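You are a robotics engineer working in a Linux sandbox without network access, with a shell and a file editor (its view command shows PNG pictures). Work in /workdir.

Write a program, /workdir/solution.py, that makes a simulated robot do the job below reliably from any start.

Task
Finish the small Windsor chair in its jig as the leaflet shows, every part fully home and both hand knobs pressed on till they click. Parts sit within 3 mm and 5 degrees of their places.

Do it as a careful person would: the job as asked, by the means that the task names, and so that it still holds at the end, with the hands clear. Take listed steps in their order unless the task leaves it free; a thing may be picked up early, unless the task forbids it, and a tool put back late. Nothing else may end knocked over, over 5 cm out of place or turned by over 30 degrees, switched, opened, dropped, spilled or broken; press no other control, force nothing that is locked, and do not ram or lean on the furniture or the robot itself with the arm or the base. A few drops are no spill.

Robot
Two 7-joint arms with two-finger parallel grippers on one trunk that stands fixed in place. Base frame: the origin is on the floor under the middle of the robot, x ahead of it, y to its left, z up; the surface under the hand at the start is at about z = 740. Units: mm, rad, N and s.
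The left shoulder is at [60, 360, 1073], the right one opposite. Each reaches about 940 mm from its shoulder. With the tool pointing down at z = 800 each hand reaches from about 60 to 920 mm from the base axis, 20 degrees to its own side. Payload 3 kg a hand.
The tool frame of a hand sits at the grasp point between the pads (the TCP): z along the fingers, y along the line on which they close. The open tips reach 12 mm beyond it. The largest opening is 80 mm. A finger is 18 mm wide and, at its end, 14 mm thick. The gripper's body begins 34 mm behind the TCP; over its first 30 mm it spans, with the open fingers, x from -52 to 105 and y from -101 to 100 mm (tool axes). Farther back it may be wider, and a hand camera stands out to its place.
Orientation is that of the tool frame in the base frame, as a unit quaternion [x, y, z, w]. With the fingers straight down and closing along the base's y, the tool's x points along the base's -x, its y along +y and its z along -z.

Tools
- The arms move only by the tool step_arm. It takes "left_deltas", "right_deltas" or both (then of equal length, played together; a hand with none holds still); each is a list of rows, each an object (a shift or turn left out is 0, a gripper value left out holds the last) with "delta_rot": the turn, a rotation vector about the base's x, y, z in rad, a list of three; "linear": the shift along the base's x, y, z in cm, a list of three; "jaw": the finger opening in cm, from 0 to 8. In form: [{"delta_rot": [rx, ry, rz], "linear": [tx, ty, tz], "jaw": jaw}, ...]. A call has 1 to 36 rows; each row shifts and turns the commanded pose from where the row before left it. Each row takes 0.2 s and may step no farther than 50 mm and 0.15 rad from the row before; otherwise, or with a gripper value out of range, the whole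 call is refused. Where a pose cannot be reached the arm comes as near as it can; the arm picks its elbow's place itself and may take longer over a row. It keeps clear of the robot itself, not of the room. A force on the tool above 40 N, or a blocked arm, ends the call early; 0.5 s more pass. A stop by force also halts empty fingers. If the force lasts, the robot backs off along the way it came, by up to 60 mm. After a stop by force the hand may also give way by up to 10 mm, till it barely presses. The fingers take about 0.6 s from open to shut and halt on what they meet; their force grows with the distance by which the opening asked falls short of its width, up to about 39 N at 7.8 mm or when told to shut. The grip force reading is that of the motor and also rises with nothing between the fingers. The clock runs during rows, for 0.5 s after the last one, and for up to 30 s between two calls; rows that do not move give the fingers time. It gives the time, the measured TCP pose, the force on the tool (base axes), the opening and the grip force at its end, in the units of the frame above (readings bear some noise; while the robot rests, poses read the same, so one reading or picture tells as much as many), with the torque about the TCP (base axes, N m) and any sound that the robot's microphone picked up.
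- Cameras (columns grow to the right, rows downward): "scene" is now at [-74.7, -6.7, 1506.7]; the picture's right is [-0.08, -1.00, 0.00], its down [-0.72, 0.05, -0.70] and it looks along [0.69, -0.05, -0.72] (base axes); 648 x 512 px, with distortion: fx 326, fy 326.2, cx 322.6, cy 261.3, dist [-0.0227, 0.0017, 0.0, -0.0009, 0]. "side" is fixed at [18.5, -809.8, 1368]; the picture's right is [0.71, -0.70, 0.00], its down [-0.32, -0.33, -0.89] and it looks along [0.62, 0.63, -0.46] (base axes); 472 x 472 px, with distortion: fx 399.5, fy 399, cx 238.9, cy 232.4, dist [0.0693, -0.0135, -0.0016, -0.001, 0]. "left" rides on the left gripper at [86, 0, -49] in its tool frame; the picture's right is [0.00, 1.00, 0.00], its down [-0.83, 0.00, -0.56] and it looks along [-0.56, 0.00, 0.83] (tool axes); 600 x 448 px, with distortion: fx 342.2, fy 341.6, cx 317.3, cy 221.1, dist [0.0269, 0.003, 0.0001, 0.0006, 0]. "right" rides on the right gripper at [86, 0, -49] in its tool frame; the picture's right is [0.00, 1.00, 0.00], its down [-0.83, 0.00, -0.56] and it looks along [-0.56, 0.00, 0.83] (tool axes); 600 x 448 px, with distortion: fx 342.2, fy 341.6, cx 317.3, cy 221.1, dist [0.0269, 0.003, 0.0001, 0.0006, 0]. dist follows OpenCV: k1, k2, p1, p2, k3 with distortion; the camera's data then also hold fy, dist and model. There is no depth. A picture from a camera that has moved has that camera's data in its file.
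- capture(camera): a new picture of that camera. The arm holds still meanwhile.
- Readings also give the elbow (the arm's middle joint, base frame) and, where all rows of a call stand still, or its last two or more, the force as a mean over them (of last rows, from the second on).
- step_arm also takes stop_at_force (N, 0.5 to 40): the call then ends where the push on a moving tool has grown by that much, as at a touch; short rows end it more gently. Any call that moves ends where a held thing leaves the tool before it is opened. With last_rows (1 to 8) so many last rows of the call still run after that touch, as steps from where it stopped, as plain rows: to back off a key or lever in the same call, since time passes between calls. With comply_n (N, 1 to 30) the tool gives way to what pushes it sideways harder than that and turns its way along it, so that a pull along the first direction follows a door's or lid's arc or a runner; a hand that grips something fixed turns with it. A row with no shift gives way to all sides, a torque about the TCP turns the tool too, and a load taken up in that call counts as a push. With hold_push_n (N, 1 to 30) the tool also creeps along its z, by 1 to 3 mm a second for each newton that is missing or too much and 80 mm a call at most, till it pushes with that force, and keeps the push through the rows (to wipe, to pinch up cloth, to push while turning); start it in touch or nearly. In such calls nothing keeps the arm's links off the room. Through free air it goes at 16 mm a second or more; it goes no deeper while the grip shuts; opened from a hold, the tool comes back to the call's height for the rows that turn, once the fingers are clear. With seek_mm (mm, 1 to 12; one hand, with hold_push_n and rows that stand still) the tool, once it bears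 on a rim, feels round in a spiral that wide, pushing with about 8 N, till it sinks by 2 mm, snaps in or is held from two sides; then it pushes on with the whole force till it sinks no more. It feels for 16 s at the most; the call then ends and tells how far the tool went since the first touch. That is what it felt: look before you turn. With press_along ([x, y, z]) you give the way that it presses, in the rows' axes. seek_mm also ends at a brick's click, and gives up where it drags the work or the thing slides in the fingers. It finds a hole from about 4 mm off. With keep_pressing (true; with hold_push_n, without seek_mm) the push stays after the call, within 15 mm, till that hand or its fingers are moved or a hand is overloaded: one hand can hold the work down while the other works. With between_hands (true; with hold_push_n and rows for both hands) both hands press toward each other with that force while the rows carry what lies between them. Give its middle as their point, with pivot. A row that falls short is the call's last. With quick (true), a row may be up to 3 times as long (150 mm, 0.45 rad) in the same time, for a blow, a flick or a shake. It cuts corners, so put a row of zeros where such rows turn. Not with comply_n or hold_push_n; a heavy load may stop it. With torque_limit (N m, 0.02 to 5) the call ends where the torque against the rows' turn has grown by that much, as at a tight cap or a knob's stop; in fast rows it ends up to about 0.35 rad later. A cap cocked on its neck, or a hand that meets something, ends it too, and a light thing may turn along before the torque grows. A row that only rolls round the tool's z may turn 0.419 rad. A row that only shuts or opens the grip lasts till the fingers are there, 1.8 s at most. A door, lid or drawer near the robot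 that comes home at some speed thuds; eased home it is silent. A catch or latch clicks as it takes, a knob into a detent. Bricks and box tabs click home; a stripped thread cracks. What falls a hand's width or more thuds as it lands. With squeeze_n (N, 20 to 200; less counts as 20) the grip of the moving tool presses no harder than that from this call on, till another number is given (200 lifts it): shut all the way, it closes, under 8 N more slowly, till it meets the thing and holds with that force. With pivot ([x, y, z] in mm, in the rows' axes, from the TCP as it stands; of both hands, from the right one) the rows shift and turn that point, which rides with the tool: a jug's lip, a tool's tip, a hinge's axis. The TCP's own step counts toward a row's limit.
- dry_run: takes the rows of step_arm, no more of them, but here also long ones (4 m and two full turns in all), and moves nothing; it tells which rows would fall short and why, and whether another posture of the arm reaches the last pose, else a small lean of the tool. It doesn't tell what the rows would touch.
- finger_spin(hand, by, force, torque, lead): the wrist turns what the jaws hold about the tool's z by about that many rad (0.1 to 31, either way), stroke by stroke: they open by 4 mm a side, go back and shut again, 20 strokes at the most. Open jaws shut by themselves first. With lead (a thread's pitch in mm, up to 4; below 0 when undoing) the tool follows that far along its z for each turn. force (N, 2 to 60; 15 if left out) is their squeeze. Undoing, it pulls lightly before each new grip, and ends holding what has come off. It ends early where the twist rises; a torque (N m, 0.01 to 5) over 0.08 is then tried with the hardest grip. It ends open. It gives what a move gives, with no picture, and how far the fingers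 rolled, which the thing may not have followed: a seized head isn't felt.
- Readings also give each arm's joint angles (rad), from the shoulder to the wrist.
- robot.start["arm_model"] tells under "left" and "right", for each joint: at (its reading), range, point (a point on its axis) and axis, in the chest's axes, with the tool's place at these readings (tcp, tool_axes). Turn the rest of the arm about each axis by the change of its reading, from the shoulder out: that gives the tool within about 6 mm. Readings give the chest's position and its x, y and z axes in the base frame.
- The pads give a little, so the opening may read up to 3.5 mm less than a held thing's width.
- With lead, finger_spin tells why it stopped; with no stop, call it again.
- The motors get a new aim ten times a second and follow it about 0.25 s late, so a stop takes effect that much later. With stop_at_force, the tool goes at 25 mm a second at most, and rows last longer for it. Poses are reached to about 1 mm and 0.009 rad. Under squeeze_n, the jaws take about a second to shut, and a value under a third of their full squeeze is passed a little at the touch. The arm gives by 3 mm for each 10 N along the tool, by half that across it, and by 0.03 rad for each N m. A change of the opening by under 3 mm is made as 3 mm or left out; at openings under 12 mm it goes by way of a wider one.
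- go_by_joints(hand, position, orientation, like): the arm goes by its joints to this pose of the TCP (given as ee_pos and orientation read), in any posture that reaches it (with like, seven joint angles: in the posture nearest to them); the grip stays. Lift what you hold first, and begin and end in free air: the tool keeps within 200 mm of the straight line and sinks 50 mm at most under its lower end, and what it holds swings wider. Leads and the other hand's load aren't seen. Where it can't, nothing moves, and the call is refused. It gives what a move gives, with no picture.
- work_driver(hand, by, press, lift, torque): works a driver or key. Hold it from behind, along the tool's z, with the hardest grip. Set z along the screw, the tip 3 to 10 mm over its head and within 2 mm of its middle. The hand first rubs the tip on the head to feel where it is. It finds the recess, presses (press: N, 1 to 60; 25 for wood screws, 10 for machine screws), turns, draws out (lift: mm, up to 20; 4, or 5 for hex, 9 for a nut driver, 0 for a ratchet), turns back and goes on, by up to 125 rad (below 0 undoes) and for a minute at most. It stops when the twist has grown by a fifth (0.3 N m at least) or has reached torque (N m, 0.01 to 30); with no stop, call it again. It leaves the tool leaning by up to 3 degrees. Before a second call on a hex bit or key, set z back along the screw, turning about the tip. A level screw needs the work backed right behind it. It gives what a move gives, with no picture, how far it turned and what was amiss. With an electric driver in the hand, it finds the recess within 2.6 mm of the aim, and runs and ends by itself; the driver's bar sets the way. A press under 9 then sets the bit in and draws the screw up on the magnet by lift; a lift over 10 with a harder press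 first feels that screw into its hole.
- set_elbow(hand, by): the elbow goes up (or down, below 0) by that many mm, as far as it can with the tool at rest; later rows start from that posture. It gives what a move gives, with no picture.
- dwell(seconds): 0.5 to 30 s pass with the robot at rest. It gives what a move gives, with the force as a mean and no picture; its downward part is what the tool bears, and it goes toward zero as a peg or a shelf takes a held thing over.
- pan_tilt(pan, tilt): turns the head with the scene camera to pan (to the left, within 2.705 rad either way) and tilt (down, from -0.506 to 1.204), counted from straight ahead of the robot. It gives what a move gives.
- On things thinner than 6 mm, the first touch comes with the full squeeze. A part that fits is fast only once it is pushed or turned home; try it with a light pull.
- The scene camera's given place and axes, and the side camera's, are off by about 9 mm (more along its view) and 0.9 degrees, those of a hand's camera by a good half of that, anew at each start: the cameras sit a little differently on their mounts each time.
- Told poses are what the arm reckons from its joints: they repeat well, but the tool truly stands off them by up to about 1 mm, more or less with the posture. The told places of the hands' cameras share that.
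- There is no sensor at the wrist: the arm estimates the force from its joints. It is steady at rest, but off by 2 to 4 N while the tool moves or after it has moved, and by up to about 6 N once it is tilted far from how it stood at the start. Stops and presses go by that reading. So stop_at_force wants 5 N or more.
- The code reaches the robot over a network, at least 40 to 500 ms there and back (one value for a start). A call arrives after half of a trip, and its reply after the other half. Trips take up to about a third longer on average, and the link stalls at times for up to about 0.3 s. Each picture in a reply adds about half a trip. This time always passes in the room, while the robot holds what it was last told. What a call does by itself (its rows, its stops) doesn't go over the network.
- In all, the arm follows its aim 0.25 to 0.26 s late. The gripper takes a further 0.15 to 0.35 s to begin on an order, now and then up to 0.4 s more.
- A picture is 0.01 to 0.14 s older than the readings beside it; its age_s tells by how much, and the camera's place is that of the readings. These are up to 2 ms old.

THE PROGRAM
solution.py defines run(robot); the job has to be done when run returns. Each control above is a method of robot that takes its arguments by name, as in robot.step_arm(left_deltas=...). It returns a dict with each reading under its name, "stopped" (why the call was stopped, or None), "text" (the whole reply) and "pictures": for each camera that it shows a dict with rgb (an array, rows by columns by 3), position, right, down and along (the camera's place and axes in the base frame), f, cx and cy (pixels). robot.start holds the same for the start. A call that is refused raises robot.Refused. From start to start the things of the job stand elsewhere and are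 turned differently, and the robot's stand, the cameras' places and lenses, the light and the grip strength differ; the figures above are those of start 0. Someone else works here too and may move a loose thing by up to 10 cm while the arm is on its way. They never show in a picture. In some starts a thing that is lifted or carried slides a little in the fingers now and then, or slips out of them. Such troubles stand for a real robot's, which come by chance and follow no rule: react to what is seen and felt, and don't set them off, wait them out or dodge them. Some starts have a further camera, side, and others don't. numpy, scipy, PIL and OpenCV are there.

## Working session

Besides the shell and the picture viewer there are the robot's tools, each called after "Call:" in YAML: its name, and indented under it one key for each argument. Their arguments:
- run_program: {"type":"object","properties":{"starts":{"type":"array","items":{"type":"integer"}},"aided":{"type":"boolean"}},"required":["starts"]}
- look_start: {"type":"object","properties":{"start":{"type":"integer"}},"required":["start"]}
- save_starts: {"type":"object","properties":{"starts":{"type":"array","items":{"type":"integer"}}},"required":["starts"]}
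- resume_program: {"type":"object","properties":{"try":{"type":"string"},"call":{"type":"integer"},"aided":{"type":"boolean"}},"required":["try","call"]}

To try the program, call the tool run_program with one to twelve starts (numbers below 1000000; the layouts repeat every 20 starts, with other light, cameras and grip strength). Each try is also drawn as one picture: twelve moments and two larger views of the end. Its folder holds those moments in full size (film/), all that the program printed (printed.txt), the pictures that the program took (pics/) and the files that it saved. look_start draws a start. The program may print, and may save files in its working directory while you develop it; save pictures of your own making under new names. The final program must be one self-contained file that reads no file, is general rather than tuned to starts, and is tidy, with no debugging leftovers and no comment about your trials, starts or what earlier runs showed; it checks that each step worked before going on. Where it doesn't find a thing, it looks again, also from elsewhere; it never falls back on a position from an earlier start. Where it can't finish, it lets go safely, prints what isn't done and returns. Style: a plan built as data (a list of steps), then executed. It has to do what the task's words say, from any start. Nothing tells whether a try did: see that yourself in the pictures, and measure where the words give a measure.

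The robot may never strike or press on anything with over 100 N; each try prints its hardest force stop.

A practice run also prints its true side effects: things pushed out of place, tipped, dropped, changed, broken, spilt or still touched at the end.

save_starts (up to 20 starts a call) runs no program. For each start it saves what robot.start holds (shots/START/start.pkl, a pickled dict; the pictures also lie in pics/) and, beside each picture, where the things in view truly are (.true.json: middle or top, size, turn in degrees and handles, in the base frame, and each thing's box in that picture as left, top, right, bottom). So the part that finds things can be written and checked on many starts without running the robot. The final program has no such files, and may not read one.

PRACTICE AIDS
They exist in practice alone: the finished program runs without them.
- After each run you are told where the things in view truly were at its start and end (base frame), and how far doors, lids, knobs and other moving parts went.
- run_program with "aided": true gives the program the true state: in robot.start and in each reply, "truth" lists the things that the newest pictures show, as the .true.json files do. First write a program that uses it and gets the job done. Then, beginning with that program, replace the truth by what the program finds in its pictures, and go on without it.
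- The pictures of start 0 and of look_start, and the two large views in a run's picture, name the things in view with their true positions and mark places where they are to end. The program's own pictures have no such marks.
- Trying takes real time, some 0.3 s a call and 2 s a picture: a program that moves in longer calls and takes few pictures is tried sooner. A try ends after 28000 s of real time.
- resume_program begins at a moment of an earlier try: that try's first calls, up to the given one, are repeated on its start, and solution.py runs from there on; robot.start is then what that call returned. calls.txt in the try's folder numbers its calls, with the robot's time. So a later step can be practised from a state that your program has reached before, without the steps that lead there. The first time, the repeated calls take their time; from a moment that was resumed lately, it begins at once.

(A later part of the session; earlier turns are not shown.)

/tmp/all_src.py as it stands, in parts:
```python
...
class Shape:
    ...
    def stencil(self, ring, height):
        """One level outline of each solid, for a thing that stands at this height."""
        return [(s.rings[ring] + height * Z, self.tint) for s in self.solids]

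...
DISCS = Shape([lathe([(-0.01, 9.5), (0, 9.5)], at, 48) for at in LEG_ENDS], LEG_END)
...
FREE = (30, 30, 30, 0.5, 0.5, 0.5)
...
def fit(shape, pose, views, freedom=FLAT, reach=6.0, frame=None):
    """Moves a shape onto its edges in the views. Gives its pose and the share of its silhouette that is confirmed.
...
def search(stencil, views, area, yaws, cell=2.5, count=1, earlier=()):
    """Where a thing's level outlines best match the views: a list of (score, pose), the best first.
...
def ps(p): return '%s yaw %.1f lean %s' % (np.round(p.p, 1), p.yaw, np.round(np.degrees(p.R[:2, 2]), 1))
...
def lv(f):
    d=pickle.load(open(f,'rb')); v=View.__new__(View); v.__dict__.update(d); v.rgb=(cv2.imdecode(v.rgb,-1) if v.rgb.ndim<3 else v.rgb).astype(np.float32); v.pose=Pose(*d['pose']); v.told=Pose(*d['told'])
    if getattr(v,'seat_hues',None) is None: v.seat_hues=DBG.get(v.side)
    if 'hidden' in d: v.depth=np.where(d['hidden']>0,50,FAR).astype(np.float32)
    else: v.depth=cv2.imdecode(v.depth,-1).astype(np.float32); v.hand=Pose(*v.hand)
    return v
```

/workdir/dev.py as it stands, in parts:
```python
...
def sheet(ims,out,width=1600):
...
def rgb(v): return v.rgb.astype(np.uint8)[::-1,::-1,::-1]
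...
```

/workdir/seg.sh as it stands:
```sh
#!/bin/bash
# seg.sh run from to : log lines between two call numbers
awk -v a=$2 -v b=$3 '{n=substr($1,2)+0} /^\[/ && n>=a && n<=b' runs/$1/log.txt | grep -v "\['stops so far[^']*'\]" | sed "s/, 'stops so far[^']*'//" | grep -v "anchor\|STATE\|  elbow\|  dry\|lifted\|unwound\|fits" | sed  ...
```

Call:
run_program:
  starts: [287,288,289,290,291,292,293,294]
  aided: true

```text
start 287: the program ran to its end; ended at 1351 s after 943 calls; force stops 0; side effects: none; picture: runs/034_start287/film.png
truly, at the start (base frame, mm): long spindle middle [715.0, 430.0, 835.0], turned -66.0 degrees; long spindle middle [734.0, 389.0, 835.0], turned -66.0 degrees; long spindle middle [752.0, 348.0, 835.0], turned -66.0 degrees; long spindle middle [771.0, 307.0, 835.0], turned -66.0 degrees; long spindle middle [789.0, 266.0, 835.0], turned -66.0 degrees; short spindle middle [675.0, 387.0, 789.0], turned -66.0 degrees; short spindle middle [693.0, 346.0, 789.0], turned -66.0 degrees; short spindle middle [712.0, 305.0, 789.0], turned -66.0 degrees; short spindle middle [730.0, 264.0, 789.0], turned -66.0 degrees; arm post middle [634.0, 343.0, 793.0], turned -66.0 degrees; arm post middle [671.0, 261.0, 793.0], turned -66.0 degrees; bent arm rail middle [604.0, -256.0, 758.0], turned -83.0 degrees; curved crest rail middle [441.0, -39.0, 755.0], turned 127.0 degrees; walnut leg wedge middle [499.0, 359.0, 759.0], turned -109.0 degrees; walnut leg wedge middle [486.0, 322.0, 759.0], turned -109.0 degrees; walnut leg wedge middle [473.0, 284.0, 759.0], turned -109.0 degrees
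truly, at the end (base frame, mm): long spindle middle [695.0, -7.0, 946.0], turned -82.0 degrees; long spindle middle [710.0, 19.0, 946.0], turned -136.0 degrees; long spindle middle [716.0, 50.0, 946.0], turned -120.0 degrees; long spindle middle [710.0, 80.0, 946.0], turned -108.0 degrees; long spindle middle [695.0, 106.0, 946.0], turned -76.0 degrees; short spindle middle [668.0, -29.0, 900.0], turned -9.0 degrees; short spindle middle [668.0, 128.0, 900.0], turned 6.0 degrees; short spindle middle [634.0, 137.0, 900.0], turned -107.0 degrees; short spindle middle [634.0, -38.0, 900.0], turned -43.0 degrees; arm post middle [591.0, -38.0, 904.0], turned -100.0 degrees; arm post middle [592.0, 138.0, 904.0], turned -119.0 degrees; bent arm rail middle [896.0, -555.0, 746.0], turned -39.0 degrees; curved crest rail middle [441.0, -39.0, 755.0], turned 127.0 degrees; walnut leg wedge middle [653.0, 85.0, 877.0], turned -90.0 degrees; walnut leg wedge middle [653.0, 14.0, 877.0], turned -90.0 degrees; walnut leg wedge middle [570.0, -2.0, 878.0], turned 90.0 degrees
wedge 3 of 4: the wedge slipped out of the fingers
OK 
long spindle 4 of 5: the long spindle slipped out of the fingers
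OK 
short spindle 1 of 4: the short spindle slipped out of the fingers
OK 
arm post 2 of 2: the arm post slipped out of the fingers
OK 
arm rail: the arm rail slipped out of the fingers
FAIL arm rail the arm rail isn't to be seen anywhere

start 288: the program ran to its end; ended at 1834 s after 1168 calls; force stops 0; side effects: wc block tipped; wc block on the floor; picture: runs/034_start288/film.png
truly, at the start (base frame, mm): long spindle middle [558.0, 395.0, 835.0], turned -83.0 degrees; long spindle middle [564.0, 351.0, 835.0], turned -83.0 degrees; long spindle middle [570.0, 306.0, 835.0], turned -83.0 degrees; long spindle middle [576.0, 261.0, 835.0], turned -83.0 degrees; long spindle middle [582.0, 217.0, 835.0], turned -83.0 degrees; short spindle middle [507.0, 366.0, 789.0], turned -83.0 degrees; short spindle middle [513.0, 321.0, 789.0], turned -83.0 degrees; short spindle middle [518.0, 277.0, 789.0], turned -83.0 degrees; short spindle middle [524.0, 232.0, 789.0], turned -83.0 degrees; arm post middle [455.0, 336.0, 793.0], turned -83.0 degrees; arm post middle [467.0, 247.0, 793.0], turned -83.0 degrees; bent arm rail middle [613.0, -265.0, 749.0], turned 95.0 degrees; curved crest rail middle [391.0, -397.0, 755.0], turned 3.0 degrees; walnut leg wedge middle [352.0, 324.0, 759.0], turned -93.0 degrees; walnut leg wedge middle [350.0, 284.0, 759.0], turned -93.0 degrees; walnut leg wedge middle [347.0, 244.0, 759.0], turned -93.0 degrees
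truly, at the end (base frame, mm): long spindle middle [616.0, 0.0, 946.0], turned -141.0 degrees; long spindle middle [611.0, 30.0, 946.0], turned -96.0 degrees; long spindle middle [595.0, 57.0, 946.0], turned -102.0 degrees; long spindle middle [611.0, -30.0, 946.0], turned 160.0 degrees; long spindle middle [595.0, -57.0, 946.0], turned -72.0 degrees; short spindle middle [568.0, -78.0, 900.0], turned 39.0 degrees; short spindle middle [568.0, 78.0, 900.0], turned -27.0 degrees; short spindle middle [534.0, -88.0, 900.0], turned -40.0 degrees; arm post middle [492.0, 88.0, 904.0], turned 120.0 degrees; arm post middle [492.0, -88.0, 904.0], turned -100.0 degrees; bent arm rail middle [549.0, 0.0, 937.0], turned -90.0 degrees; curved crest rail middle [400.0, -411.0, 755.0], turned 3.0 degrees; walnut leg wedge middle [470.0, 52.0, 878.0], turned -90.0 degrees; walnut leg wedge middle [470.0, -52.0, 878.0], turned -90.0 degrees; walnut leg wedge middle [554.0, 36.0, 877.0], turned -89.0 degrees; walnut leg wedge middle [554.0, -36.0, 878.0], turned 91.0 degrees
wedge 1 of 4: the wedge slipped out of the fingers
OK 
long spindle 3 of 5: the long spindle slipped out of the fingers
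OK 
OK (no drop)
arm post 2 of 2: the arm post slipped out of the fingers
OK 
arm rail: the arm rail slipped out of the fingers
OK 
hand knob 1 of 2: the hand knob slipped out of the fingers
OK 
crest rail: the crest rail slipped out of the fingers
FAIL crest rail neither hand can take the crest rail to its place

start 289: the program ran to its end; ended at 2082 s after 1241 calls; force stops 0; side effects: none; picture: runs/034_start289/film.png
truly, at the start (base frame, mm): long spindle middle [640.0, 347.0, 835.0], turned -88.0 degrees; long spindle middle [641.0, 302.0, 835.0], turned -88.0 degrees; long spindle middle [643.0, 257.0, 835.0], turned -88.0 degrees; long spindle middle [644.0, 212.0, 835.0], turned -88.0 degrees; long spindle middle [645.0, 167.0, 835.0], turned -88.0 degrees; short spindle middle [586.0, 323.0, 789.0], turned -88.0 degrees; short spindle middle [587.0, 278.0, 789.0], turned -88.0 degrees; short spindle middle [588.0, 233.0, 789.0], turned -88.0 degrees; short spindle middle [589.0, 188.0, 789.0], turned -88.0 degrees; arm post middle [531.0, 299.0, 793.0], turned -88.0 degrees; arm post middle [534.0, 209.0, 793.0], turned -88.0 degrees; bent arm rail middle [646.0, -298.0, 758.0], turned -86.0 degrees; curved crest rail middle [484.0, -372.0, 755.0], turned -93.0 degrees; walnut leg wedge middle [416.0, 192.0, 759.0], turned -106.0 degrees; walnut hand knob middle [415.0, -248.0, 748.0], turned 74.0 degrees; walnut hand knob middle [440.0, -25.0, 748.0], turned 151.0 degrees
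truly, at the end (base frame, mm): long spindle middle [666.0, -51.0, 946.0], turned -118.0 degrees; long spindle middle [661.0, -20.0, 946.0], turned -127.0 degrees; long spindle middle [661.0, -81.0, 946.0], turned 172.0 degrees; long spindle middle [646.0, -107.0, 946.0], turned -163.0 degrees; long spindle middle [726.0, -126.0, 749.0], turned 28.0 degrees; short spindle middle [618.0, 28.0, 900.0], turned 29.0 degrees; short spindle middle [587.0, 277.0, 789.0], turned -89.0 degrees; short spindle middle [584.0, 37.0, 900.0], turned 41.0 degrees; short spindle middle [584.0, -138.0, 900.0], turned -38.0 degrees; arm post middle [542.0, 38.0, 904.0], turned -117.0 degrees; arm post middle [542.0, -138.0, 904.0], turned -101.0 degrees; bent arm rail middle [599.0, -51.0, 937.0], turned -90.0 degrees; curved crest rail middle [648.0, -50.0, 1035.0], turned -90.0 degrees; walnut leg wedge middle [520.0, -103.0, 878.0], turned -90.0 degrees; walnut leg wedge middle [604.0, -14.0, 877.0], turned -90.0 degrees; walnut leg wedge middle [604.0, -87.0, 877.0], turned -90.0 degrees
OK (no drop)
long spindle 1 of 5: the long spindle slipped out of the fingers
OK 
FAIL long spindle 5 of 5 neither hand can take the long spindle to its place
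short spindle 1 of 4: the left hand didn't arrive
short spindle 1 of 4: the left hand didn't arrive
short spindle 1 of 4: the left hand didn't arrive
short spindle 1 of 4: the left hand didn't arrive
short spindle 1 of 4: the left hand didn't arrive
short spindle 1 of 4: the left hand didn't arrive
short spindle 1 of 4: the left hand didn't arrive
short spindle 1 of 4: the left hand didn't arrive
short spindle 1 of 4: the left hand didn't arrive
short spindle 1 of 4: the left hand didn't arrive
short spindle 1 of 4: the left hand didn't arrive
short spindle 1 of 4: the left hand didn't arrive
short spindle 1 of 4: the left hand didn't arrive
short spindle 1 of 4: the left hand didn't arrive
FAIL short spindle 1 of 4 short spindle 1 of 4 failed 14 times
While withdrawing: the left hand didn't arrive
short spindle 2 of 4: the short spindle isn't where it was
short spindle 2 of 4: the short spindle isn't where it was
short spindle 4 of 4: the short spindle slipped out of the fingers
short spindle 4 of 4: the short spindle wasn't gripped
OK 
arm post 2 of 2: the arm post slipped out of the fingers
OK 
arm rail: the arm rail slipped out of the fingers
OK 
hand knob 1 of 2: the hand knob isn't in its place
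OK 
FAIL hand knob 2 of 2 neither hand can take the hand knob to its place
crest rail: the crest rail slipped out of the fingers
OK

start 290: the program ran to its end; ended at 11677 s after 6930 calls; force stops 1, the hardest at 40 N; side effects: wc chair tipped; wc chair was pushed out of place; picture: runs/034_start290/film.png
truly, at the start (base frame, mm): long spindle middle [685.0, 253.0, 835.0], turned -99.0 degrees; long spindle middle [678.0, 209.0, 835.0], turned -99.0 degrees; long spindle middle [671.0, 164.0, 835.0], turned -99.0 degrees; long spindle middle [665.0, 120.0, 835.0], turned -99.0 degrees; long spindle middle [658.0, 75.0, 835.0], turned -99.0 degrees; short spindle middle [627.0, 239.0, 789.0], turned -99.0 degrees; short spindle middle [620.0, 195.0, 789.0], turned -99.0 degrees; short spindle middle [614.0, 150.0, 789.0], turned -99.0 degrees; short spindle middle [607.0, 106.0, 789.0], turned -99.0 degrees; arm post middle [569.0, 225.0, 793.0], turned -99.0 degrees; arm post middle [556.0, 136.0, 793.0], turned -99.0 degrees; bent arm rail middle [605.0, -422.0, 752.0], turned -171.0 degrees; curved crest rail middle [441.0, -397.0, 755.0], turned -92.0 degrees; walnut leg wedge middle [426.0, 281.0, 759.0], turned -127.0 degrees; walnut leg wedge middle [401.0, 249.0, 759.0], turned -127.0 degrees; walnut leg wedge middle [377.0, 218.0, 759.0], turned -127.0 degrees
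truly, at the end (base frame, mm): long spindle middle [752.0, -411.0, 771.0], turned 178.0 degrees; long spindle middle [776.0, -411.0, 797.0], turned -179.0 degrees; long spindle middle [694.0, -410.0, 755.0], turned -30.0 degrees; long spindle middle [661.0, -413.0, 759.0], turned -12.0 degrees; long spindle middle [640.0, -402.0, 783.0], turned -179.0 degrees; short spindle middle [622.0, -365.0, 810.0], turned 9.0 degrees; short spindle middle [579.0, 132.0, 768.0], turned -172.0 degrees; short spindle middle [615.0, 153.0, 789.0], turned -98.0 degrees; short spindle middle [609.0, 107.0, 789.0], turned -94.0 degrees; arm post middle [569.0, 226.0, 793.0], turned -110.0 degrees; arm post middle [335.0, 67.0, 749.0], turned -34.0 degrees; bent arm rail middle [566.0, -500.0, 749.0], turned 149.0 degrees; curved crest rail middle [440.0, -397.0, 755.0], turned -92.0 degrees; walnut leg wedge middle [751.0, -484.0, 742.0], turned -14.0 degrees; walnut leg wedge middle [703.0, -363.0, 742.0], turned 68.0 degrees; walnut leg wedge middle [743.0, -419.0, 742.0], turned 31.0 degrees
 go in
short spindle 4 of 4: the short spindle won't go in
short spindle 4 of 4: the short spindle won't go in
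short spindle 4 of 4: the short spindle won't go in
short spindle 4 of 4: the short spindle won't go in
short spindle 4 of 4: the short spindle won't go in
short spindle 4 of 4: the short spindle won't go in
short spindle 4 of 4: the short spindle won't go in
short spindle 4 of 4: the short spindle won't go in
short spindle 4 of 4: the short spindle won't go in
short spindle 4 of 4: the short spindle won't go in
short spindle 4 of 4: the short spindle won't go in
short spindle 4 of 4: the short spindle won't go in
FAIL short spindle 4 of 4 short spindle 4 of 4 failed 14 times
arm post 1 of 2: the arm post slipped out of the fingers
arm post 1 of 2: the arm post won't go in
arm post 1 of 2: the arm post won't go in
arm post 1 of 2: the arm post won't go in
arm post 1 of 2: the arm post won't go in
arm post 1 of 2: the arm post won't go in
arm post 1 of 2: the arm post won't go in
arm post 1 of 2: the arm post won't go in
arm post 1 of 2: the arm post won't go in
arm post 1 of 2: the arm post won't go in
arm post 1 of 2: the arm post won't go in
arm post 1 of 2: the arm post won't go in
arm post 1 of 2: the arm post won't go in
FAIL arm post 1 of 2 arm post 1 of 2 failed 14 times
arm post 2 of 2: the arm post won't go in
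arm post 2 of 2: the arm post won't go in
arm post 2 of 2: the arm post won't go in
arm post 2 of 2: the arm post won't go in
arm post 2 of 2: the arm post won't go in
arm post 2 of 2: the arm post won't go in
arm post 2 of 2: the arm post won't go in
arm post 2 of 2: the arm post won't go in
arm post 2 of 2: the arm post won't go in
arm post 2 of 2: the arm post won't go in
arm post 2 of 2: the arm post won't go in
arm post 2 of 2: the arm post won't go in
arm post 2 of 2: the arm post won't go in
arm post 2 of 2: the arm post won't go in
FAIL arm post 2 of 2 arm post 2 of 2 failed 14 times
arm rail: the arm rail isn't where it was
arm rail: the arm rail slipped out of the fingers
arm rail: the arm rail won't go in
arm rail: the arm rail won't go in
arm rail: the arm rail won't go in
arm rail: the arm rail won't go in
arm rail: the arm rail won't go in
arm rail: the arm rail won't go in
arm rail: the arm rail won't go in
arm rail: the arm rail won't go in
arm rail: the arm rail won't go in
arm rail: the arm rail won't go in
arm rail: the arm rail won't go in
arm rail: the arm rail won't go in
FAIL arm rail arm rail failed 14 times

start 291: the program ran to its end; ended at 2982 s after 1436 calls; force stops 1, the hardest at 56 N; side effects: none; picture: runs/034_start291/film.png
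truly, at the start (base frame, mm): long spindle middle [735.0, 253.0, 835.0], turned -92.0 degrees; long spindle middle [734.0, 208.0, 835.0], turned -92.0 degrees; long spindle middle [732.0, 163.0, 835.0], turned -92.0 degrees; long spindle middle [731.0, 118.0, 835.0], turned -92.0 degrees; long spindle middle [730.0, 73.0, 835.0], turned -92.0 degrees; short spindle middle [679.0, 232.0, 789.0], turned -92.0 degrees; short spindle middle [678.0, 187.0, 789.0], turned -92.0 degrees; short spindle middle [677.0, 142.0, 789.0], turned -92.0 degrees; short spindle middle [676.0, 97.0, 789.0], turned -92.0 degrees; arm post middle [624.0, 211.0, 793.0], turned -92.0 degrees; arm post middle [621.0, 121.0, 793.0], turned -92.0 degrees; bent arm rail middle [694.0, -383.0, 749.0], turned 60.0 degrees; curved crest rail middle [464.0, -330.0, 755.0], turned -93.0 degrees; walnut leg wedge middle [498.0, 271.0, 759.0], turned -88.0 degrees; walnut leg wedge middle [499.0, 231.0, 759.0], turned -88.0 degrees; walnut leg wedge middle [500.0, 191.0, 759.0], turned -88.0 degrees
truly, at the end (base frame, mm): long spindle middle [730.0, -135.0, 955.0], turned -168.0 degrees; long spindle middle [734.0, -105.0, 955.0], turned -138.0 degrees; long spindle middle [715.0, -162.0, 955.0], turned 132.0 degrees; long spindle middle [680.0, -25.0, 955.0], turned 162.0 degrees; long spindle middle [692.0, -182.0, 955.0], turned -169.0 degrees; short spindle middle [644.0, -32.0, 755.0], turned -176.0 degrees; short spindle middle [659.0, -193.0, 909.0], turned 12.0 degrees; short spindle middle [709.0, -44.0, 909.0], turned -18.0 degrees; short spindle middle [624.0, -191.0, 909.0], turned -78.0 degrees; arm post middle [584.0, -178.0, 914.0], turned -138.0 degrees; arm post middle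 [640.0, -144.0, 893.0], turned 176.0 degrees; bent arm rail middle [666.0, -113.0, 946.0], turned -109.0 degrees; curved crest rail middle [683.0, -99.0, 925.0], turned -83.0 degrees; walnut leg wedge middle [575.0, -136.0, 887.0], turned -108.0 degrees; walnut leg wedge middle [605.0, 16.0, 751.0], turned 25.0 degrees; walnut hand knob middle [584.0, -179.0, 962.0], turned -31.0 degrees
wedge 2 of 4: the wedge slipped out of the fingers
OK 
FAIL wedge 4 of 4 neither hand can take the wedge to its place
long spindle 2 of 5: the long spindle slipped out of the fingers
OK 
FAIL long spindle 5 of 5 neither hand can take the long spindle to its place
short spindle 1 of 4: the short spindle slipped out of the fingers
OK 
short spindle 4 of 4: the short spindle isn't where it was
arm post 1 of 2: the arm post isn't in its place
arm post 1 of 2: the arm post slipped out of the fingers
OK 
FAIL arm post 2 of 2 neither hand can take the arm post to its place
arm rail: the arm rail slipped out of the fingers
OK 
hand knob 1 of 2: the right hand was stopped in row 8 (right hand): the force on the tool passed its limit at 56 N (the readings are from after the stop); the commanded pose is now the measured one
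OK (no drop)
hand knob 2 of 2: the hand knob isn't where it was
hand knob 2 of 2: the hand knob isn't in its place
hand knob 2 of 2: the hand knob isn't where it was
hand knob 2 of 2: the hand knob can't be got between the fingers
FAIL hand knob 2 of 2 neither hand can take the hand knob to its place
crest rail: the crest rail slipped out of the fingers
crest rail: the right hand didn't arrive
crest rail: the crest rail isn't in its place
FAIL crest rail the crest rail isn't to be seen anywhere

start 292: the program ran to its end; ended at 2050 s after 1270 calls; force stops 0; side effects: none; picture: runs/034_start292/film.png
truly, at the start (base frame, mm): long spindle middle [611.0, 227.0, 835.0], turned -93.0 degrees; long spindle middle [609.0, 182.0, 835.0], turned -93.0 degrees; long spindle middle [606.0, 137.0, 835.0], turned -93.0 degrees; long spindle middle [604.0, 92.0, 835.0], turned -93.0 degrees; long spindle middle [601.0, 48.0, 835.0], turned -93.0 degrees; short spindle middle [555.0, 208.0, 789.0], turned -93.0 degrees; short spindle middle [553.0, 163.0, 789.0], turned -93.0 degrees; short spindle middle [550.0, 118.0, 789.0], turned -93.0 degrees; short spindle middle [548.0, 73.0, 789.0], turned -93.0 degrees; arm post middle [499.0, 188.0, 793.0], turned -93.0 degrees; arm post middle [494.0, 98.0, 793.0], turned -93.0 degrees; bent arm rail middle [609.0, -470.0, 754.0], turned 88.0 degrees; curved crest rail middle [411.0, -514.0, 755.0], turned 146.0 degrees; walnut leg wedge middle [388.0, 130.0, 759.0], turned -85.0 degrees; walnut leg wedge middle [392.0, 90.0, 759.0], turned -85.0 degrees; walnut leg wedge middle [396.0, 50.0, 759.0], turned -85.0 degrees
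truly, at the end (base frame, mm): long spindle middle [666.0, -150.0, 946.0], turned -126.0 degrees; long spindle middle [661.0, -120.0, 946.0], turned -60.0 degrees; long spindle middle [680.0, -130.0, 754.0], turned -176.0 degrees; long spindle middle [661.0, -180.0, 946.0], turned -97.0 degrees; long spindle middle [646.0, -206.0, 946.0], turned -129.0 degrees; short spindle middle [618.0, -228.0, 900.0], turned 5.0 degrees; short spindle middle [585.0, -62.0, 900.0], turned -105.0 degrees; short spindle middle [618.0, -71.0, 900.0], turned 8.0 degrees; short spindle middle [585.0, -238.0, 900.0], turned 130.0 degrees; arm post middle [542.0, -62.0, 904.0], turned -117.0 degrees; arm post middle [542.0, -238.0, 904.0], turned 160.0 degrees; bent arm rail middle [599.0, -150.0, 937.0], turned -90.0 degrees; curved crest rail middle [648.0, -149.0, 1035.0], turned -90.0 degrees; walnut leg wedge middle [520.0, -202.0, 878.0], turned -90.0 degrees; walnut leg wedge middle [604.0, -114.0, 877.0], turned -90.0 degrees; walnut leg wedge middle [604.0, -186.0, 877.0], turned -90.0 degrees
wedge 1 of 4: the wedge slipped out of the fingers
OK 
long spindle 4 of 5: the long spindle slipped out of the fingers
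OK 
long spindle 5 of 5: the long spindle isn't in its place
FAIL long spindle 5 of 5 neither hand can take the long spindle to its place
short spindle 3 of 4: the short spindle isn't in its place
OK 
arm post 1 of 2: the arm post isn't in its place
OK 
arm rail: the arm rail slipped out of the fingers
OK 
hand knob 2 of 2: the hand knob slipped out of the fingers
OK 
crest rail: the crest rail slipped out of the fingers
OK

start 293: the program ran to its end; ended at 1767 s after 1182 calls; force stops 0; side effects: none; picture: runs/034_start293/film.png
truly, at the start (base frame, mm): long spindle middle [664.0, 256.0, 835.0], turned -104.0 degrees; long spindle middle [653.0, 212.0, 835.0], turned -104.0 degrees; long spindle middle [642.0, 169.0, 835.0], turned -104.0 degrees; long spindle middle [631.0, 125.0, 835.0], turned -104.0 degrees; long spindle middle [620.0, 81.0, 835.0], turned -104.0 degrees; short spindle middle [605.0, 248.0, 789.0], turned -104.0 degrees; short spindle middle [594.0, 204.0, 789.0], turned -104.0 degrees; short spindle middle [583.0, 160.0, 789.0], turned -104.0 degrees; short spindle middle [573.0, 117.0, 789.0], turned -104.0 degrees; arm post middle [547.0, 239.0, 793.0], turned -104.0 degrees; arm post middle [525.0, 152.0, 793.0], turned -104.0 degrees; bent arm rail middle [621.0, -367.0, 758.0], turned -88.0 degrees; curved crest rail middle [435.0, -494.0, 755.0], turned -165.0 degrees; walnut hand knob middle [467.0, -317.0, 748.0], turned 139.0 degrees; walnut hand knob middle [429.0, -219.0, 748.0], turned 97.0 degrees; small windsor chair middle [581.0, -100.0, 808.0], turned -90.0 degrees
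truly, at the end (base frame, mm): long spindle middle [646.0, -43.0, 946.0], turned -124.0 degrees; long spindle middle [661.0, -69.0, 946.0], turned -159.0 degrees; long spindle middle [667.0, -100.0, 946.0], turned -164.0 degrees; long spindle middle [661.0, -130.0, 946.0], turned 170.0 degrees; long spindle middle [646.0, -156.0, 946.0], turned -149.0 degrees; short spindle middle [618.0, -178.0, 900.0], turned -20.0 degrees; short spindle middle [618.0, -21.0, 900.0], turned -2.0 degrees; short spindle middle [585.0, -187.0, 900.0], turned -13.0 degrees; arm post middle [542.0, -12.0, 904.0], turned -130.0 degrees; arm post middle [542.0, -188.0, 904.0], turned -10.0 degrees; bent arm rail middle [600.0, -99.0, 937.0], turned -90.0 degrees; curved crest rail middle [649.0, -100.0, 1035.0], turned -90.0 degrees; walnut leg wedge middle [520.0, -48.0, 878.0], turned -90.0 degrees; walnut leg wedge middle [521.0, -152.0, 878.0], turned -90.0 degrees; walnut leg wedge middle [604.0, -63.0, 877.0], turned 91.0 degrees; walnut hand knob middle [543.0, -188.0, 952.0], turned 127.0 degrees
wedge 2 of 4: the wedge isn't in its place
OK 
long spindle 3 of 5: the long spindle slipped out of the fingers
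OK 
short spindle 1 of 4: the short spindle slipped out of the fingers
OK 
arm post 1 of 2: the arm post slipped out of the fingers
OK 
arm rail: the arm rail slipped out of the fingers
OK 
OK (no drop)
crest rail: the crest rail slipped out of the fingers
OK

start 294: the program crashed; ended at 35 s after 30 calls; force stops 0; side effects: none; picture: runs/034_start294/film.png
truly, at the start (base frame, mm): long spindle middle [543.0, 323.0, 835.0], turned -88.0 degrees; long spindle middle [545.0, 278.0, 835.0], turned -88.0 degrees; long spindle middle [546.0, 233.0, 835.0], turned -88.0 degrees; long spindle middle [548.0, 188.0, 835.0], turned -88.0 degrees; long spindle middle [549.0, 143.0, 835.0], turned -88.0 degrees; short spindle middle [489.0, 298.0, 789.0], turned -88.0 degrees; short spindle middle [491.0, 253.0, 789.0], turned -88.0 degrees; short spindle middle [492.0, 208.0, 789.0], turned -88.0 degrees; short spindle middle [494.0, 164.0, 789.0], turned -88.0 degrees; arm post middle [435.0, 274.0, 793.0], turned -88.0 degrees; arm post middle [438.0, 184.0, 793.0], turned -88.0 degrees; bent arm rail middle [592.0, -384.0, 756.0], turned 173.0 degrees; curved crest rail middle [421.0, -296.0, 755.0], turned -74.0 degrees; walnut leg wedge middle [338.0, 286.0, 759.0], turned -73.0 degrees; walnut leg wedge middle [349.0, 247.0, 759.0], turned -73.0 degrees; walnut leg wedge middle [361.0, 209.0, 759.0], turned -73.0 degrees
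truly, at the end (base frame, mm): long spindle middle [543.0, 323.0, 835.0], turned -88.0 degrees; long spindle middle [545.0, 278.0, 835.0], turned -88.0 degrees; long spindle middle [546.0, 233.0, 835.0], turned -88.0 degrees; long spindle middle [548.0, 188.0, 835.0], turned -88.0 degrees; long spindle middle [549.0, 143.0, 835.0], turned -88.0 degrees; short spindle middle [489.0, 298.0, 789.0], turned -88.0 degrees; short spindle middle [491.0, 253.0, 789.0], turned -88.0 degrees; short spindle middle [492.0, 208.0, 789.0], turned -88.0 degrees; short spindle middle [494.0, 164.0, 789.0], turned -88.0 degrees; arm post middle [435.0, 274.0, 793.0], turned -88.0 degrees; arm post middle [438.0, 184.0, 793.0], turned -88.0 degrees; bent arm rail middle [592.0, -384.0, 756.0], turned 173.0 degrees; curved crest rail middle [421.0, -296.0, 755.0], turned -74.0 degrees; walnut leg wedge middle [338.0, 286.0, 759.0], turned -73.0 degrees; walnut leg wedge middle [349.0, 247.0, 759.0], turned -73.0 degrees; walnut leg wedge middle [361.0, 209.0, 759.0], turned -73.0 degrees
Traceback (most recent call last):
  File "solution.py", line 2244, in run
    shop.survey(); save_state(shop,0); doom(robot); DROP['on']=False; rng=DROP['rng']
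    ~~~~~~~~~~~^^
  File "solution.py", line 1567, in survey
    self.calibrate(hand)
    ~~~~~~~~~~~~~~^^^^^^
  File "solution.py", line 1474, in calibrate
    hand.mount, hand.base = calibrate(views)
                            ~~~~~~~~~^^^^^^^
  File "solution.py", line 1035, in calibrate
    raise Trouble("the leg ends on the seat can't be made out")
<run_path>.Trouble: the leg ends on the seat can't be made out
```

```bash
cd /workdir; cat runs/034_start294/log.txt | cut -c1-200; ls runs/034_start294/*.pkl; cat > t.py <<'E'
from dev import *
ims=[]
for f in sorted(glob.glob('runs/034_start294/p*.pkl')):
    view=lv(f)
    sc, guess = search(DISCS.stencil(2, 0), [view], (-45, 45, -45, 45), np.arange(-10, 11, 2), 1.5)[0]
    seat, s1 = fit(DISCS, guess, [view], (10, 10, 15, 0.02, 0.02, 0.05), 8)
    seat, share = fit(DISCS, seat, [view], FREE, 3)
    print(f[-8:],round(sc,2),ps(guess),round(s1,2),round(share,2),ps(seat))
    ims.append(cv2.resize(rgb(view),None,fx=.75,fy=.75))
sheet(ims,'v/a.png',1400)
E
python t.py
```

```text
[3 4s cpu1] seat 0.58 [497.5 -60.    0. ] yaw 0.0 lean [0. 0.]
runs/034_start294/p006.pkl
runs/034_start294/p009.pkl
runs/034_start294/p012.pkl
runs/034_start294/p015.pkl
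runs/034_start294/p018.pkl
runs/034_start294/p021.pkl
runs/034_start294/p024.pkl
runs/034_start294/p027.pkl
runs/034_start294/p030.pkl
p006.pkl 0.43 [ 3.  13.5  0. ] yaw 2.0 lean [0. 0.] 0.47 0.48 [ 5.1 12.8 -2.4] yaw 1.1 lean [ 0.  -0.3]
p009.pkl 0.46 [6. 6. 0.] yaw 0.0 lean [0. 0.] 0.93 0.96 [ 16.6  16.3 -15. ] yaw -0.0 lean [ 0.4 -0.2]
p012.pkl 0.47 [ 7.5 21.   0. ] yaw 0.0 lean [0. 0.] 0.96 0.97 [ 16.7  17.3 -15.1] yaw -0.2 lean [0.4 0.1]
p015.pkl 0.41 [ 0.  10.5  0. ] yaw 0.0 lean [0. 0.] 0.42 0.45 [ 2.9 10.7 -4.4] yaw 0.6 lean [-1.1 -0.6]
p018.pkl 0.35 [ -3.  -40.5   0. ] yaw -8.0 lean [0. 0.] 0.45 0.5 [  4.2 -45.5  -4.2] yaw -7.7 lean [-0.  -0.2]
p021.pkl 0.46 [ 9.  16.5  0. ] yaw 2.0 lean [0. 0.] 0.45 0.52 [12.9 15.  -6.2] yaw 1.9 lean [ 1.  -0.6]
p024.pkl 0.46 [15. 15.  0.] yaw 0.0 lean [0. 0.] 0.38 0.47 [16.3 14.9 -1.4] yaw -0.9 lean [3.8 1.5]
p027.pkl 0.38 [16.5 16.5  0. ] yaw 0.0 lean [0. 0.] 0.67 0.91 [ 22.3   3.4 -13.2] yaw 0.2 lean [ 0.  -0.4]
p030.pkl 0.43 [21.  9.  0.] yaw 0.0 lean [0. 0.] 0.84 0.85 [ 18.7   4.3 -14.6] yaw 0.0 lean [-0.3 -0. ]
```

View /workdir/v/a.png

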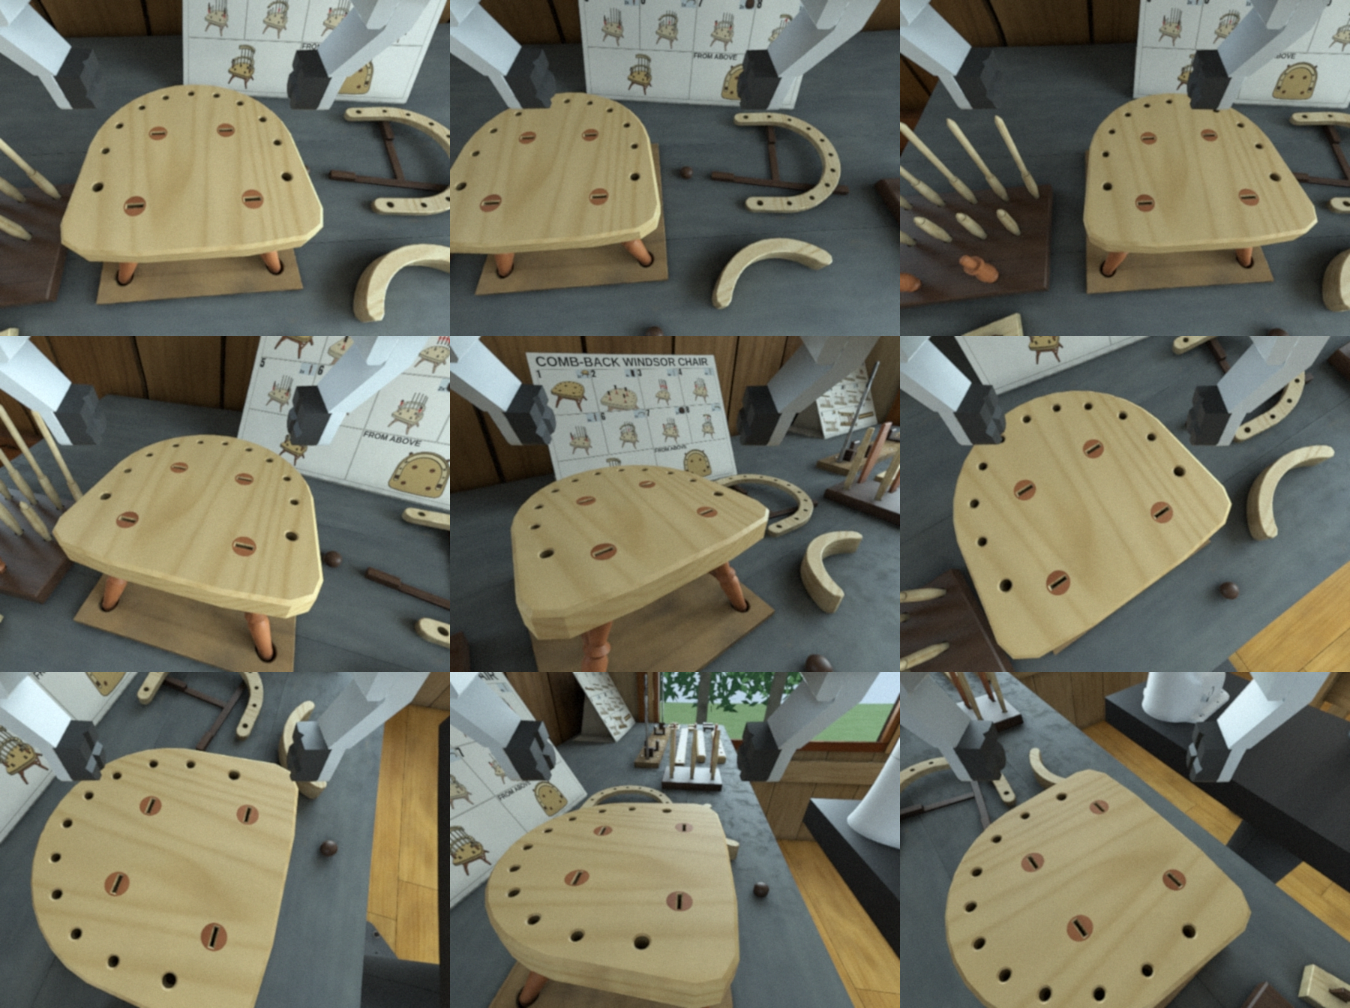

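```bash
cd /workdir; ev(){ grep "DROPPED\|RETRY\|TROUBLE\|STATE [0-9]\|passed its limit" runs/034_start$1/log.txt | sed 's/ cpu[0-9]*//' | cut -c1-100 | awk '{k=$0; sub(/^[^]]*\]/,"",k); if(k==p){c++}else{if(c)print "   x" c; c=0; print}; p=k}' | head -$2; }; ev 290 26
```

```text
[86 82s] STATE 0
[125 150s] STATE 1
[156 193s] STATE 2
[180 226s] STATE 3
[205 259s] STATE 4
[237 306s] STATE 5
[265 346s] STATE 6
[289 384s] STATE 7
[302 404s] DROPPED long spindle [ 99.02  30.12 188.99]
[307 407s] RETRY long spindle 4 of 5 the long spindle isn't in its place
[477 736s] TROUBLE ~~~~^^^^^^
[477 736s] STATE 99
[504 786s] STATE 9
[532 835s] STATE 10
[552 872s] DROPPED short spindle [ 89.17 213.91  53.47]
[553 872s] RETRY short spindle 2 of 4 the short spindle slipped out of the fingers
[605 970s] RETRY short spindle 2 of 4 the short spindle wasn't gripped
[709 1180s] STATE 11
[781 1298s] RETRY short spindle 3 of 4 the short spindle won't go in
   x13
[1907 3133s] TROUBLE Traceback (most recent call last):
[1907 3133s] STATE 99
[1999 3282s] RETRY short spindle 4 of 4 the short spindle won't go in
   x13
[3133 5086s] TROUBLE Traceback (most recent call last):
[3133 5086s] STATE 99
```

View /workdir/runs/034_start290/film.png

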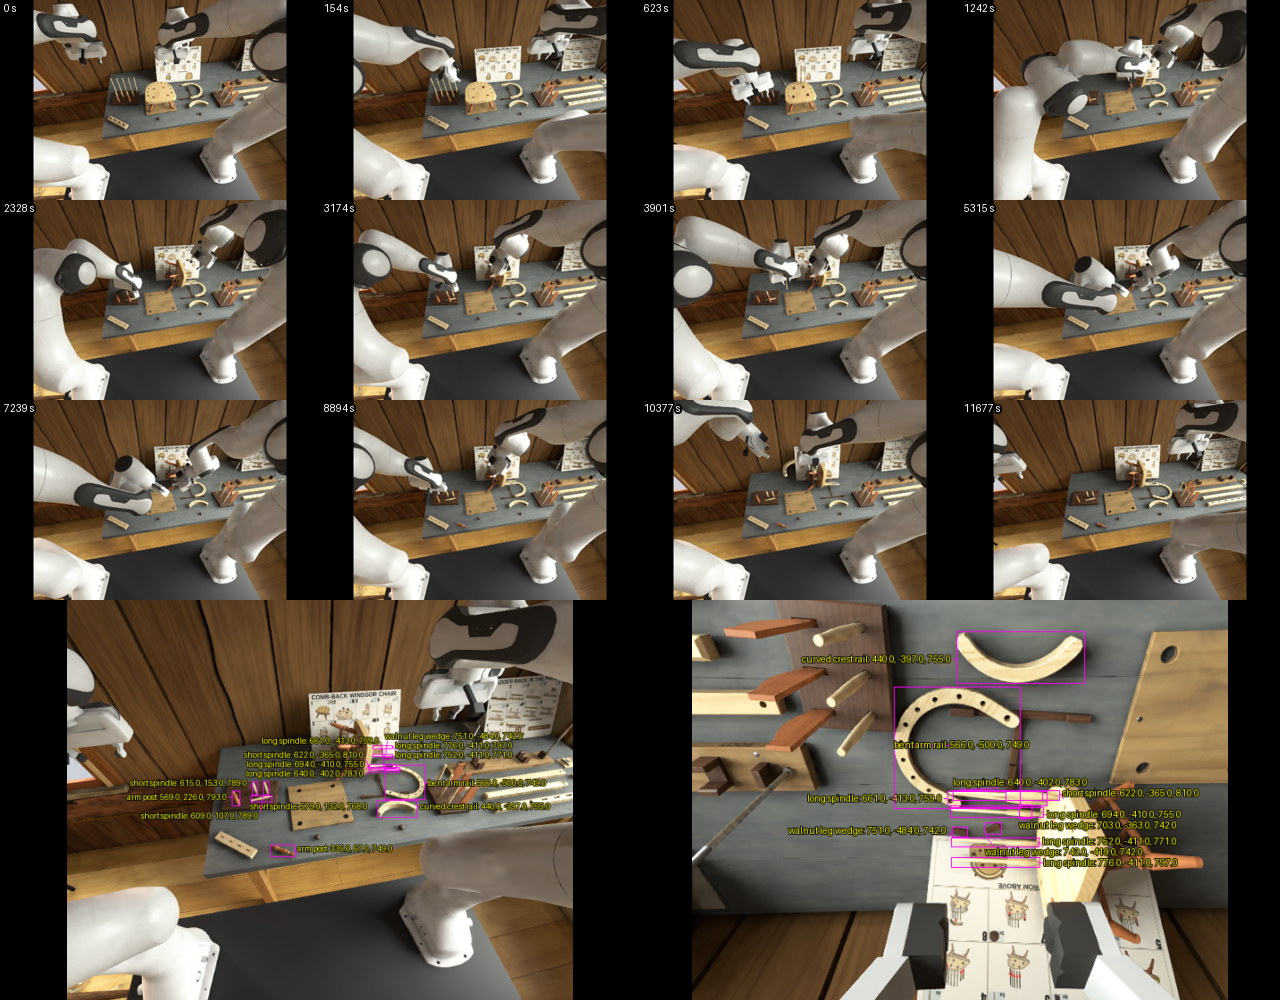

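```bash
cd /workdir; ./seg.sh 034_start290 300 477 170 | grep -v "FALLEN" | cut -c1-200 | head -24; echo ...; ./seg.sh 034_start290 553 730 170 | grep -v "FALLEN\|TRUTH" | head -50
```

```text
[302 404s] DROPPED long spindle [ 99.02 30.12 188.99]
[303 405s] dropped over its place
[307 407s] set 0.18 [ 97.7 31.1 -16.8] yaw -40.0 lean [ 0. -0.] off [-0.97 0.98 1.2 ] [0.22, 0.31, 0.03]
[307 407s] RETRY long spindle 4 of 5 the long spindle isn't in its place
[318 418s] TRUTH [([173.2, 353.0, -39.6], -99.0, 0), ([313.3, 115.0, -129.6], -73.0, 91), ([104.3, 0.0, 71.4], 179.0, 0), ([99.3, -30.0, 71.4], 158.0, 0), ([83.3, -57.0, 
[384 530s] TRUTH [([173.2, 353.0, -39.6], -99.0, 0), ([313.3, 115.0, -129.6], -73.0, 91), ([104.3, 0.0, 71.4], 179.0, 0), ([99.3, -30.0, 71.4], 158.0, 0), ([83.3, -57.0, 
[447 651s] TRUTH [([173.2, 353.0, -39.6], -99.0, 0), ([313.3, 115.0, -129.6], -73.0, 91), ([104.3, 0.0, 71.4], 179.0, 0), ([99.3, -30.0, 71.4], 158.0, 0), ([83.3, -57.0, 
[477 736s] TROUBLE ~~~~^^^^^^
...
[553 872s] RETRY short spindle 2 of 4 the short spindle slipped out of the fingers
[561 883s] in slot? 0.03 [ 114.6 300.6 -129. ] yaw -8.2 lean [-0. -0.] [ 0. 22.5 6. ] ['p558', 'p561']
[591 930s] inspect short spindle 0.94 [ 227.5 90.8 -128.4] yaw -163.8 lean [55. 16.] [ 0.24 -0.04 0. ] ['p583', 'p587', 'p591']
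[591 930s] == short spindle 2 of 4 left cost 13.54 tilt 66 [-8.51 0. 9.89] az 76 30 RELAY [-145.2 204.5 -128.4] yaw -150.0 lean [49.6 28.6]
[599 960s] before grip 0.95 [-0.46 -0.24 -1.05] p599
[603 967s] gripped left [ 236.97 94.02 -119.64] F [ 1.7 -1.5 4. ] open 0.00
[605 970s] RETRY short spindle 2 of 4 the short spindle wasn't gripped
[634 1017s] inspect short spindle 0.69 [ 240.6 159.3 -130.3] yaw -126.4 lean [-15.9 55. ] [ 0.57 -0.35 -1.89] ['p628', 'p631', 'p634']
[634 1017s] == short spindle 2 of 4 left cost 8.39 tilt 91 [-6.42 0. 54.92] az -74 -90 RELAY [-159.8 109.3 -128.4] yaw -90.0 lean [ 0. 57.3]
[640 1054s] before grip 0.87 [ 0.21 -1.44 -0.01] p640
[647 1063s] gripped left [ 225.65 211.82 -122.24] F [0.7 1. 3.7] open 10.90
[655 1077s] ! left step_arm [-159.54 164.15 -119.69] F [-0.5 -0.1 1.1] open 10.90 ["stopped in row 14 (left hand): FORCE"]
[655 1077s] put down 0.20 [-0.5 -0.1 1.1]
[668 1092s] inspect short spindle 0.78 [-160.5 111.5 -128.4] yaw -91.7 lean [ 1.7 57.3] [-0.71 2.27 -0. ] ['p662', 'p665', 'p668']
[670 1123s] == short spindle 2 of 4 right cost 5.29 tilt 56 [-9.51 0. 61.88] az 88 -40 
[678 1134s] before grip 0.83 [-1.2 -0.68 -0.12] p678
[682 1141s] gripped right [-159.81 173.06 -119.53] F [ 0.8 -3.1 0.5] open 10.10
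[692 1156s] in hand 0.80 [56.8 78.1 24.7] yaw -40.0 lean [-4.3 2.8] moved [ 0.12 -0.67 -1.33 -3.04 -3.94 -0.01] [0.8, 0.85, 0.77]
[698 1162s] in hand 0.84 [56.3 77.8 26.5] yaw -39.9 lean [-1.1 0.9] moved [ 0.44 -0.49 -0.37 -0.56 -1.09 -0. ] [0.82, 0.92]
[704 1174s] lowered 0.07 [-0.2 -2. 5.5]
[705 1176s] pushed 15 {} -0.02 [-1.09 -3.5 13.9 ] 10.10
[709 1180s] set 0.84 [ 55.7 78.7 -16.8] yaw -40.0 lean [ 0. -0.1] off [-0.3 0.32 1.23] [0.81, 0.91]
[711 1185s] ! right step_arm [ -61.39 -349.96 274.77] F [ 0.6 -2. -0.4] open 20.40 ['heard: thud']
[713 1188s] == short spindle 3 of 4 left cost 0.93 tilt 0 [ 0. 0. 62.] az -71 -10 
[719 1195s] before grip 0.87 [0.28 0.53 0.39] p719
[724 1204s] gripped left [ 94.96 205.9 -67.23] F [-0.4 -0.2 -1. ] open 10.60
[730 1212s] in hand 0.88 [ 21.6 -87.8 26.5] yaw -9.8 lean [ 0.3 -0.1] moved [-0.28 -0.02 0.26 0.09 0.66 -0. ] [1.0, 0.6]
```

```bash
cd /workdir; grep "^\[\(6[89][0-9]\|70[0-9]\|71[0-3]\) " runs/034_start290/log.txt | sed 's/ cpu[0-9]*//; s/  */ /g' | cut -c1-220; sed -n 1,400p runs/034_start290/calls.txt | head -3; awk '$1>=704 && $1<=714' runs/034_start290/calls.txt | cut -c1-300
```

```text
[682 1141s] gripped right [-159.81 173.06 -119.53] F [ 0.8 -3.1 0.5] T [ 0.15 -0.25 0.09] open 10.10
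[683 1142s] lifted right [-159.51 173.06 -80.03] F [-0.4 -2.2 -0.2] T [ 0.01 -0.48 0.1 ] open 10.10
[686 1152s] elbow right 92.05 [ 1.63 0.49 -0.89 2.04 -0.8 0.89 2.07] [-10.01 -1.46 -9.95]
[687 1153s] elbow right 91.89 [ 1.63 0.49 -0.89 2.04 -0.8 0.89 2.07] [-10.01 -1.46 -9.95]
[689 1155s] elbow right 105.50 [ 1.67 0.55 -0.94 2.05 -0.76 0.84 2.07] [-11.44 -1.98 -11.76]
[690 1156s] elbow right 105.51 [ 1.67 0.55 -0.94 2.05 -0.76 0.84 2.07] [-11.53 -1.98 -11.75]
[692 1156s] anchor 0.80 [0.2 0.25 0.09] p691
[692 1156s] anchor 0.87 [ 0.2 0.02 -0.36] p692
[692 1156s] in hand 0.80 [56.8 78.1 24.7] yaw -40.0 lean [-4.3 2.8] moved [ 0.12 -0.67 -1.33 -3.04 -3.94 -0.01] [0.8, 0.85, 0.77]
[698 1162s] anchor 0.82 [0.25 0.26 0.31] p697
[698 1162s] anchor 0.94 [ 0.17 0.05 -0.36] p698
[698 1162s] in hand 0.84 [56.3 77.8 26.5] yaw -39.9 lean [-1.1 0.9] moved [ 0.44 -0.49 -0.37 -0.56 -1.09 -0. ] [0.82, 0.92]
[704 1174s] lowered 0.07 [-0.2 -2. 5.5]
[705 1176s] pushed 15 {} -0.02 [-1.09 -3.5 13.9 ] 10.10
[709 1180s] anchor 0.73 [ 0.08 0.1 -0.05] p708
[709 1180s] anchor 0.93 [ 0.23 -0.04 -0.28] p709
[709 1180s] set 0.84 [ 55.7 78.7 -16.8] yaw -40.0 lean [ 0. -0.1] off [-0.3 0.32 1.23] [0.81, 0.91]
[709 1180s] STATE 11
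[711 1185s] ! right step_arm [ -61.39 -349.96 274.77] F [ 0.6 -2. -0.4] open 20.40 ['heard: thud']
[712 1187s] elbow right -264.44 [ 0.12 -0.52 -0.29 2.36 -0.14 1.29 -0.09] [ -1.96 -11.06 -0.21]
[713 1188s] elbow right -54.56 [ 0.12 -0.52 -0.29 2.36 -0.15 1.29 -0.09] [ -1.81 -11.37 -0.43]
[713 1188s] == short spindle 3 of 4 left cost 0.93 tilt 0 [ 0. 0. 62.] az -71 -10 
1 1.9 s step_arm
2 4.2 s step_arm
3 4.3 s capture
704 1174.4 s step_arm
705 1176.3 s step_arm
706 1178.4 s step_arm
707 1179.7 s step_arm
708 1179.8 s capture
709 1180.0 s capture
710 1181.4 s dry_run
711 1184.8 s step_arm
712 1187.0 s set_elbow
713 1188.0 s set_elbow
714 1188.2 s dry_run
```

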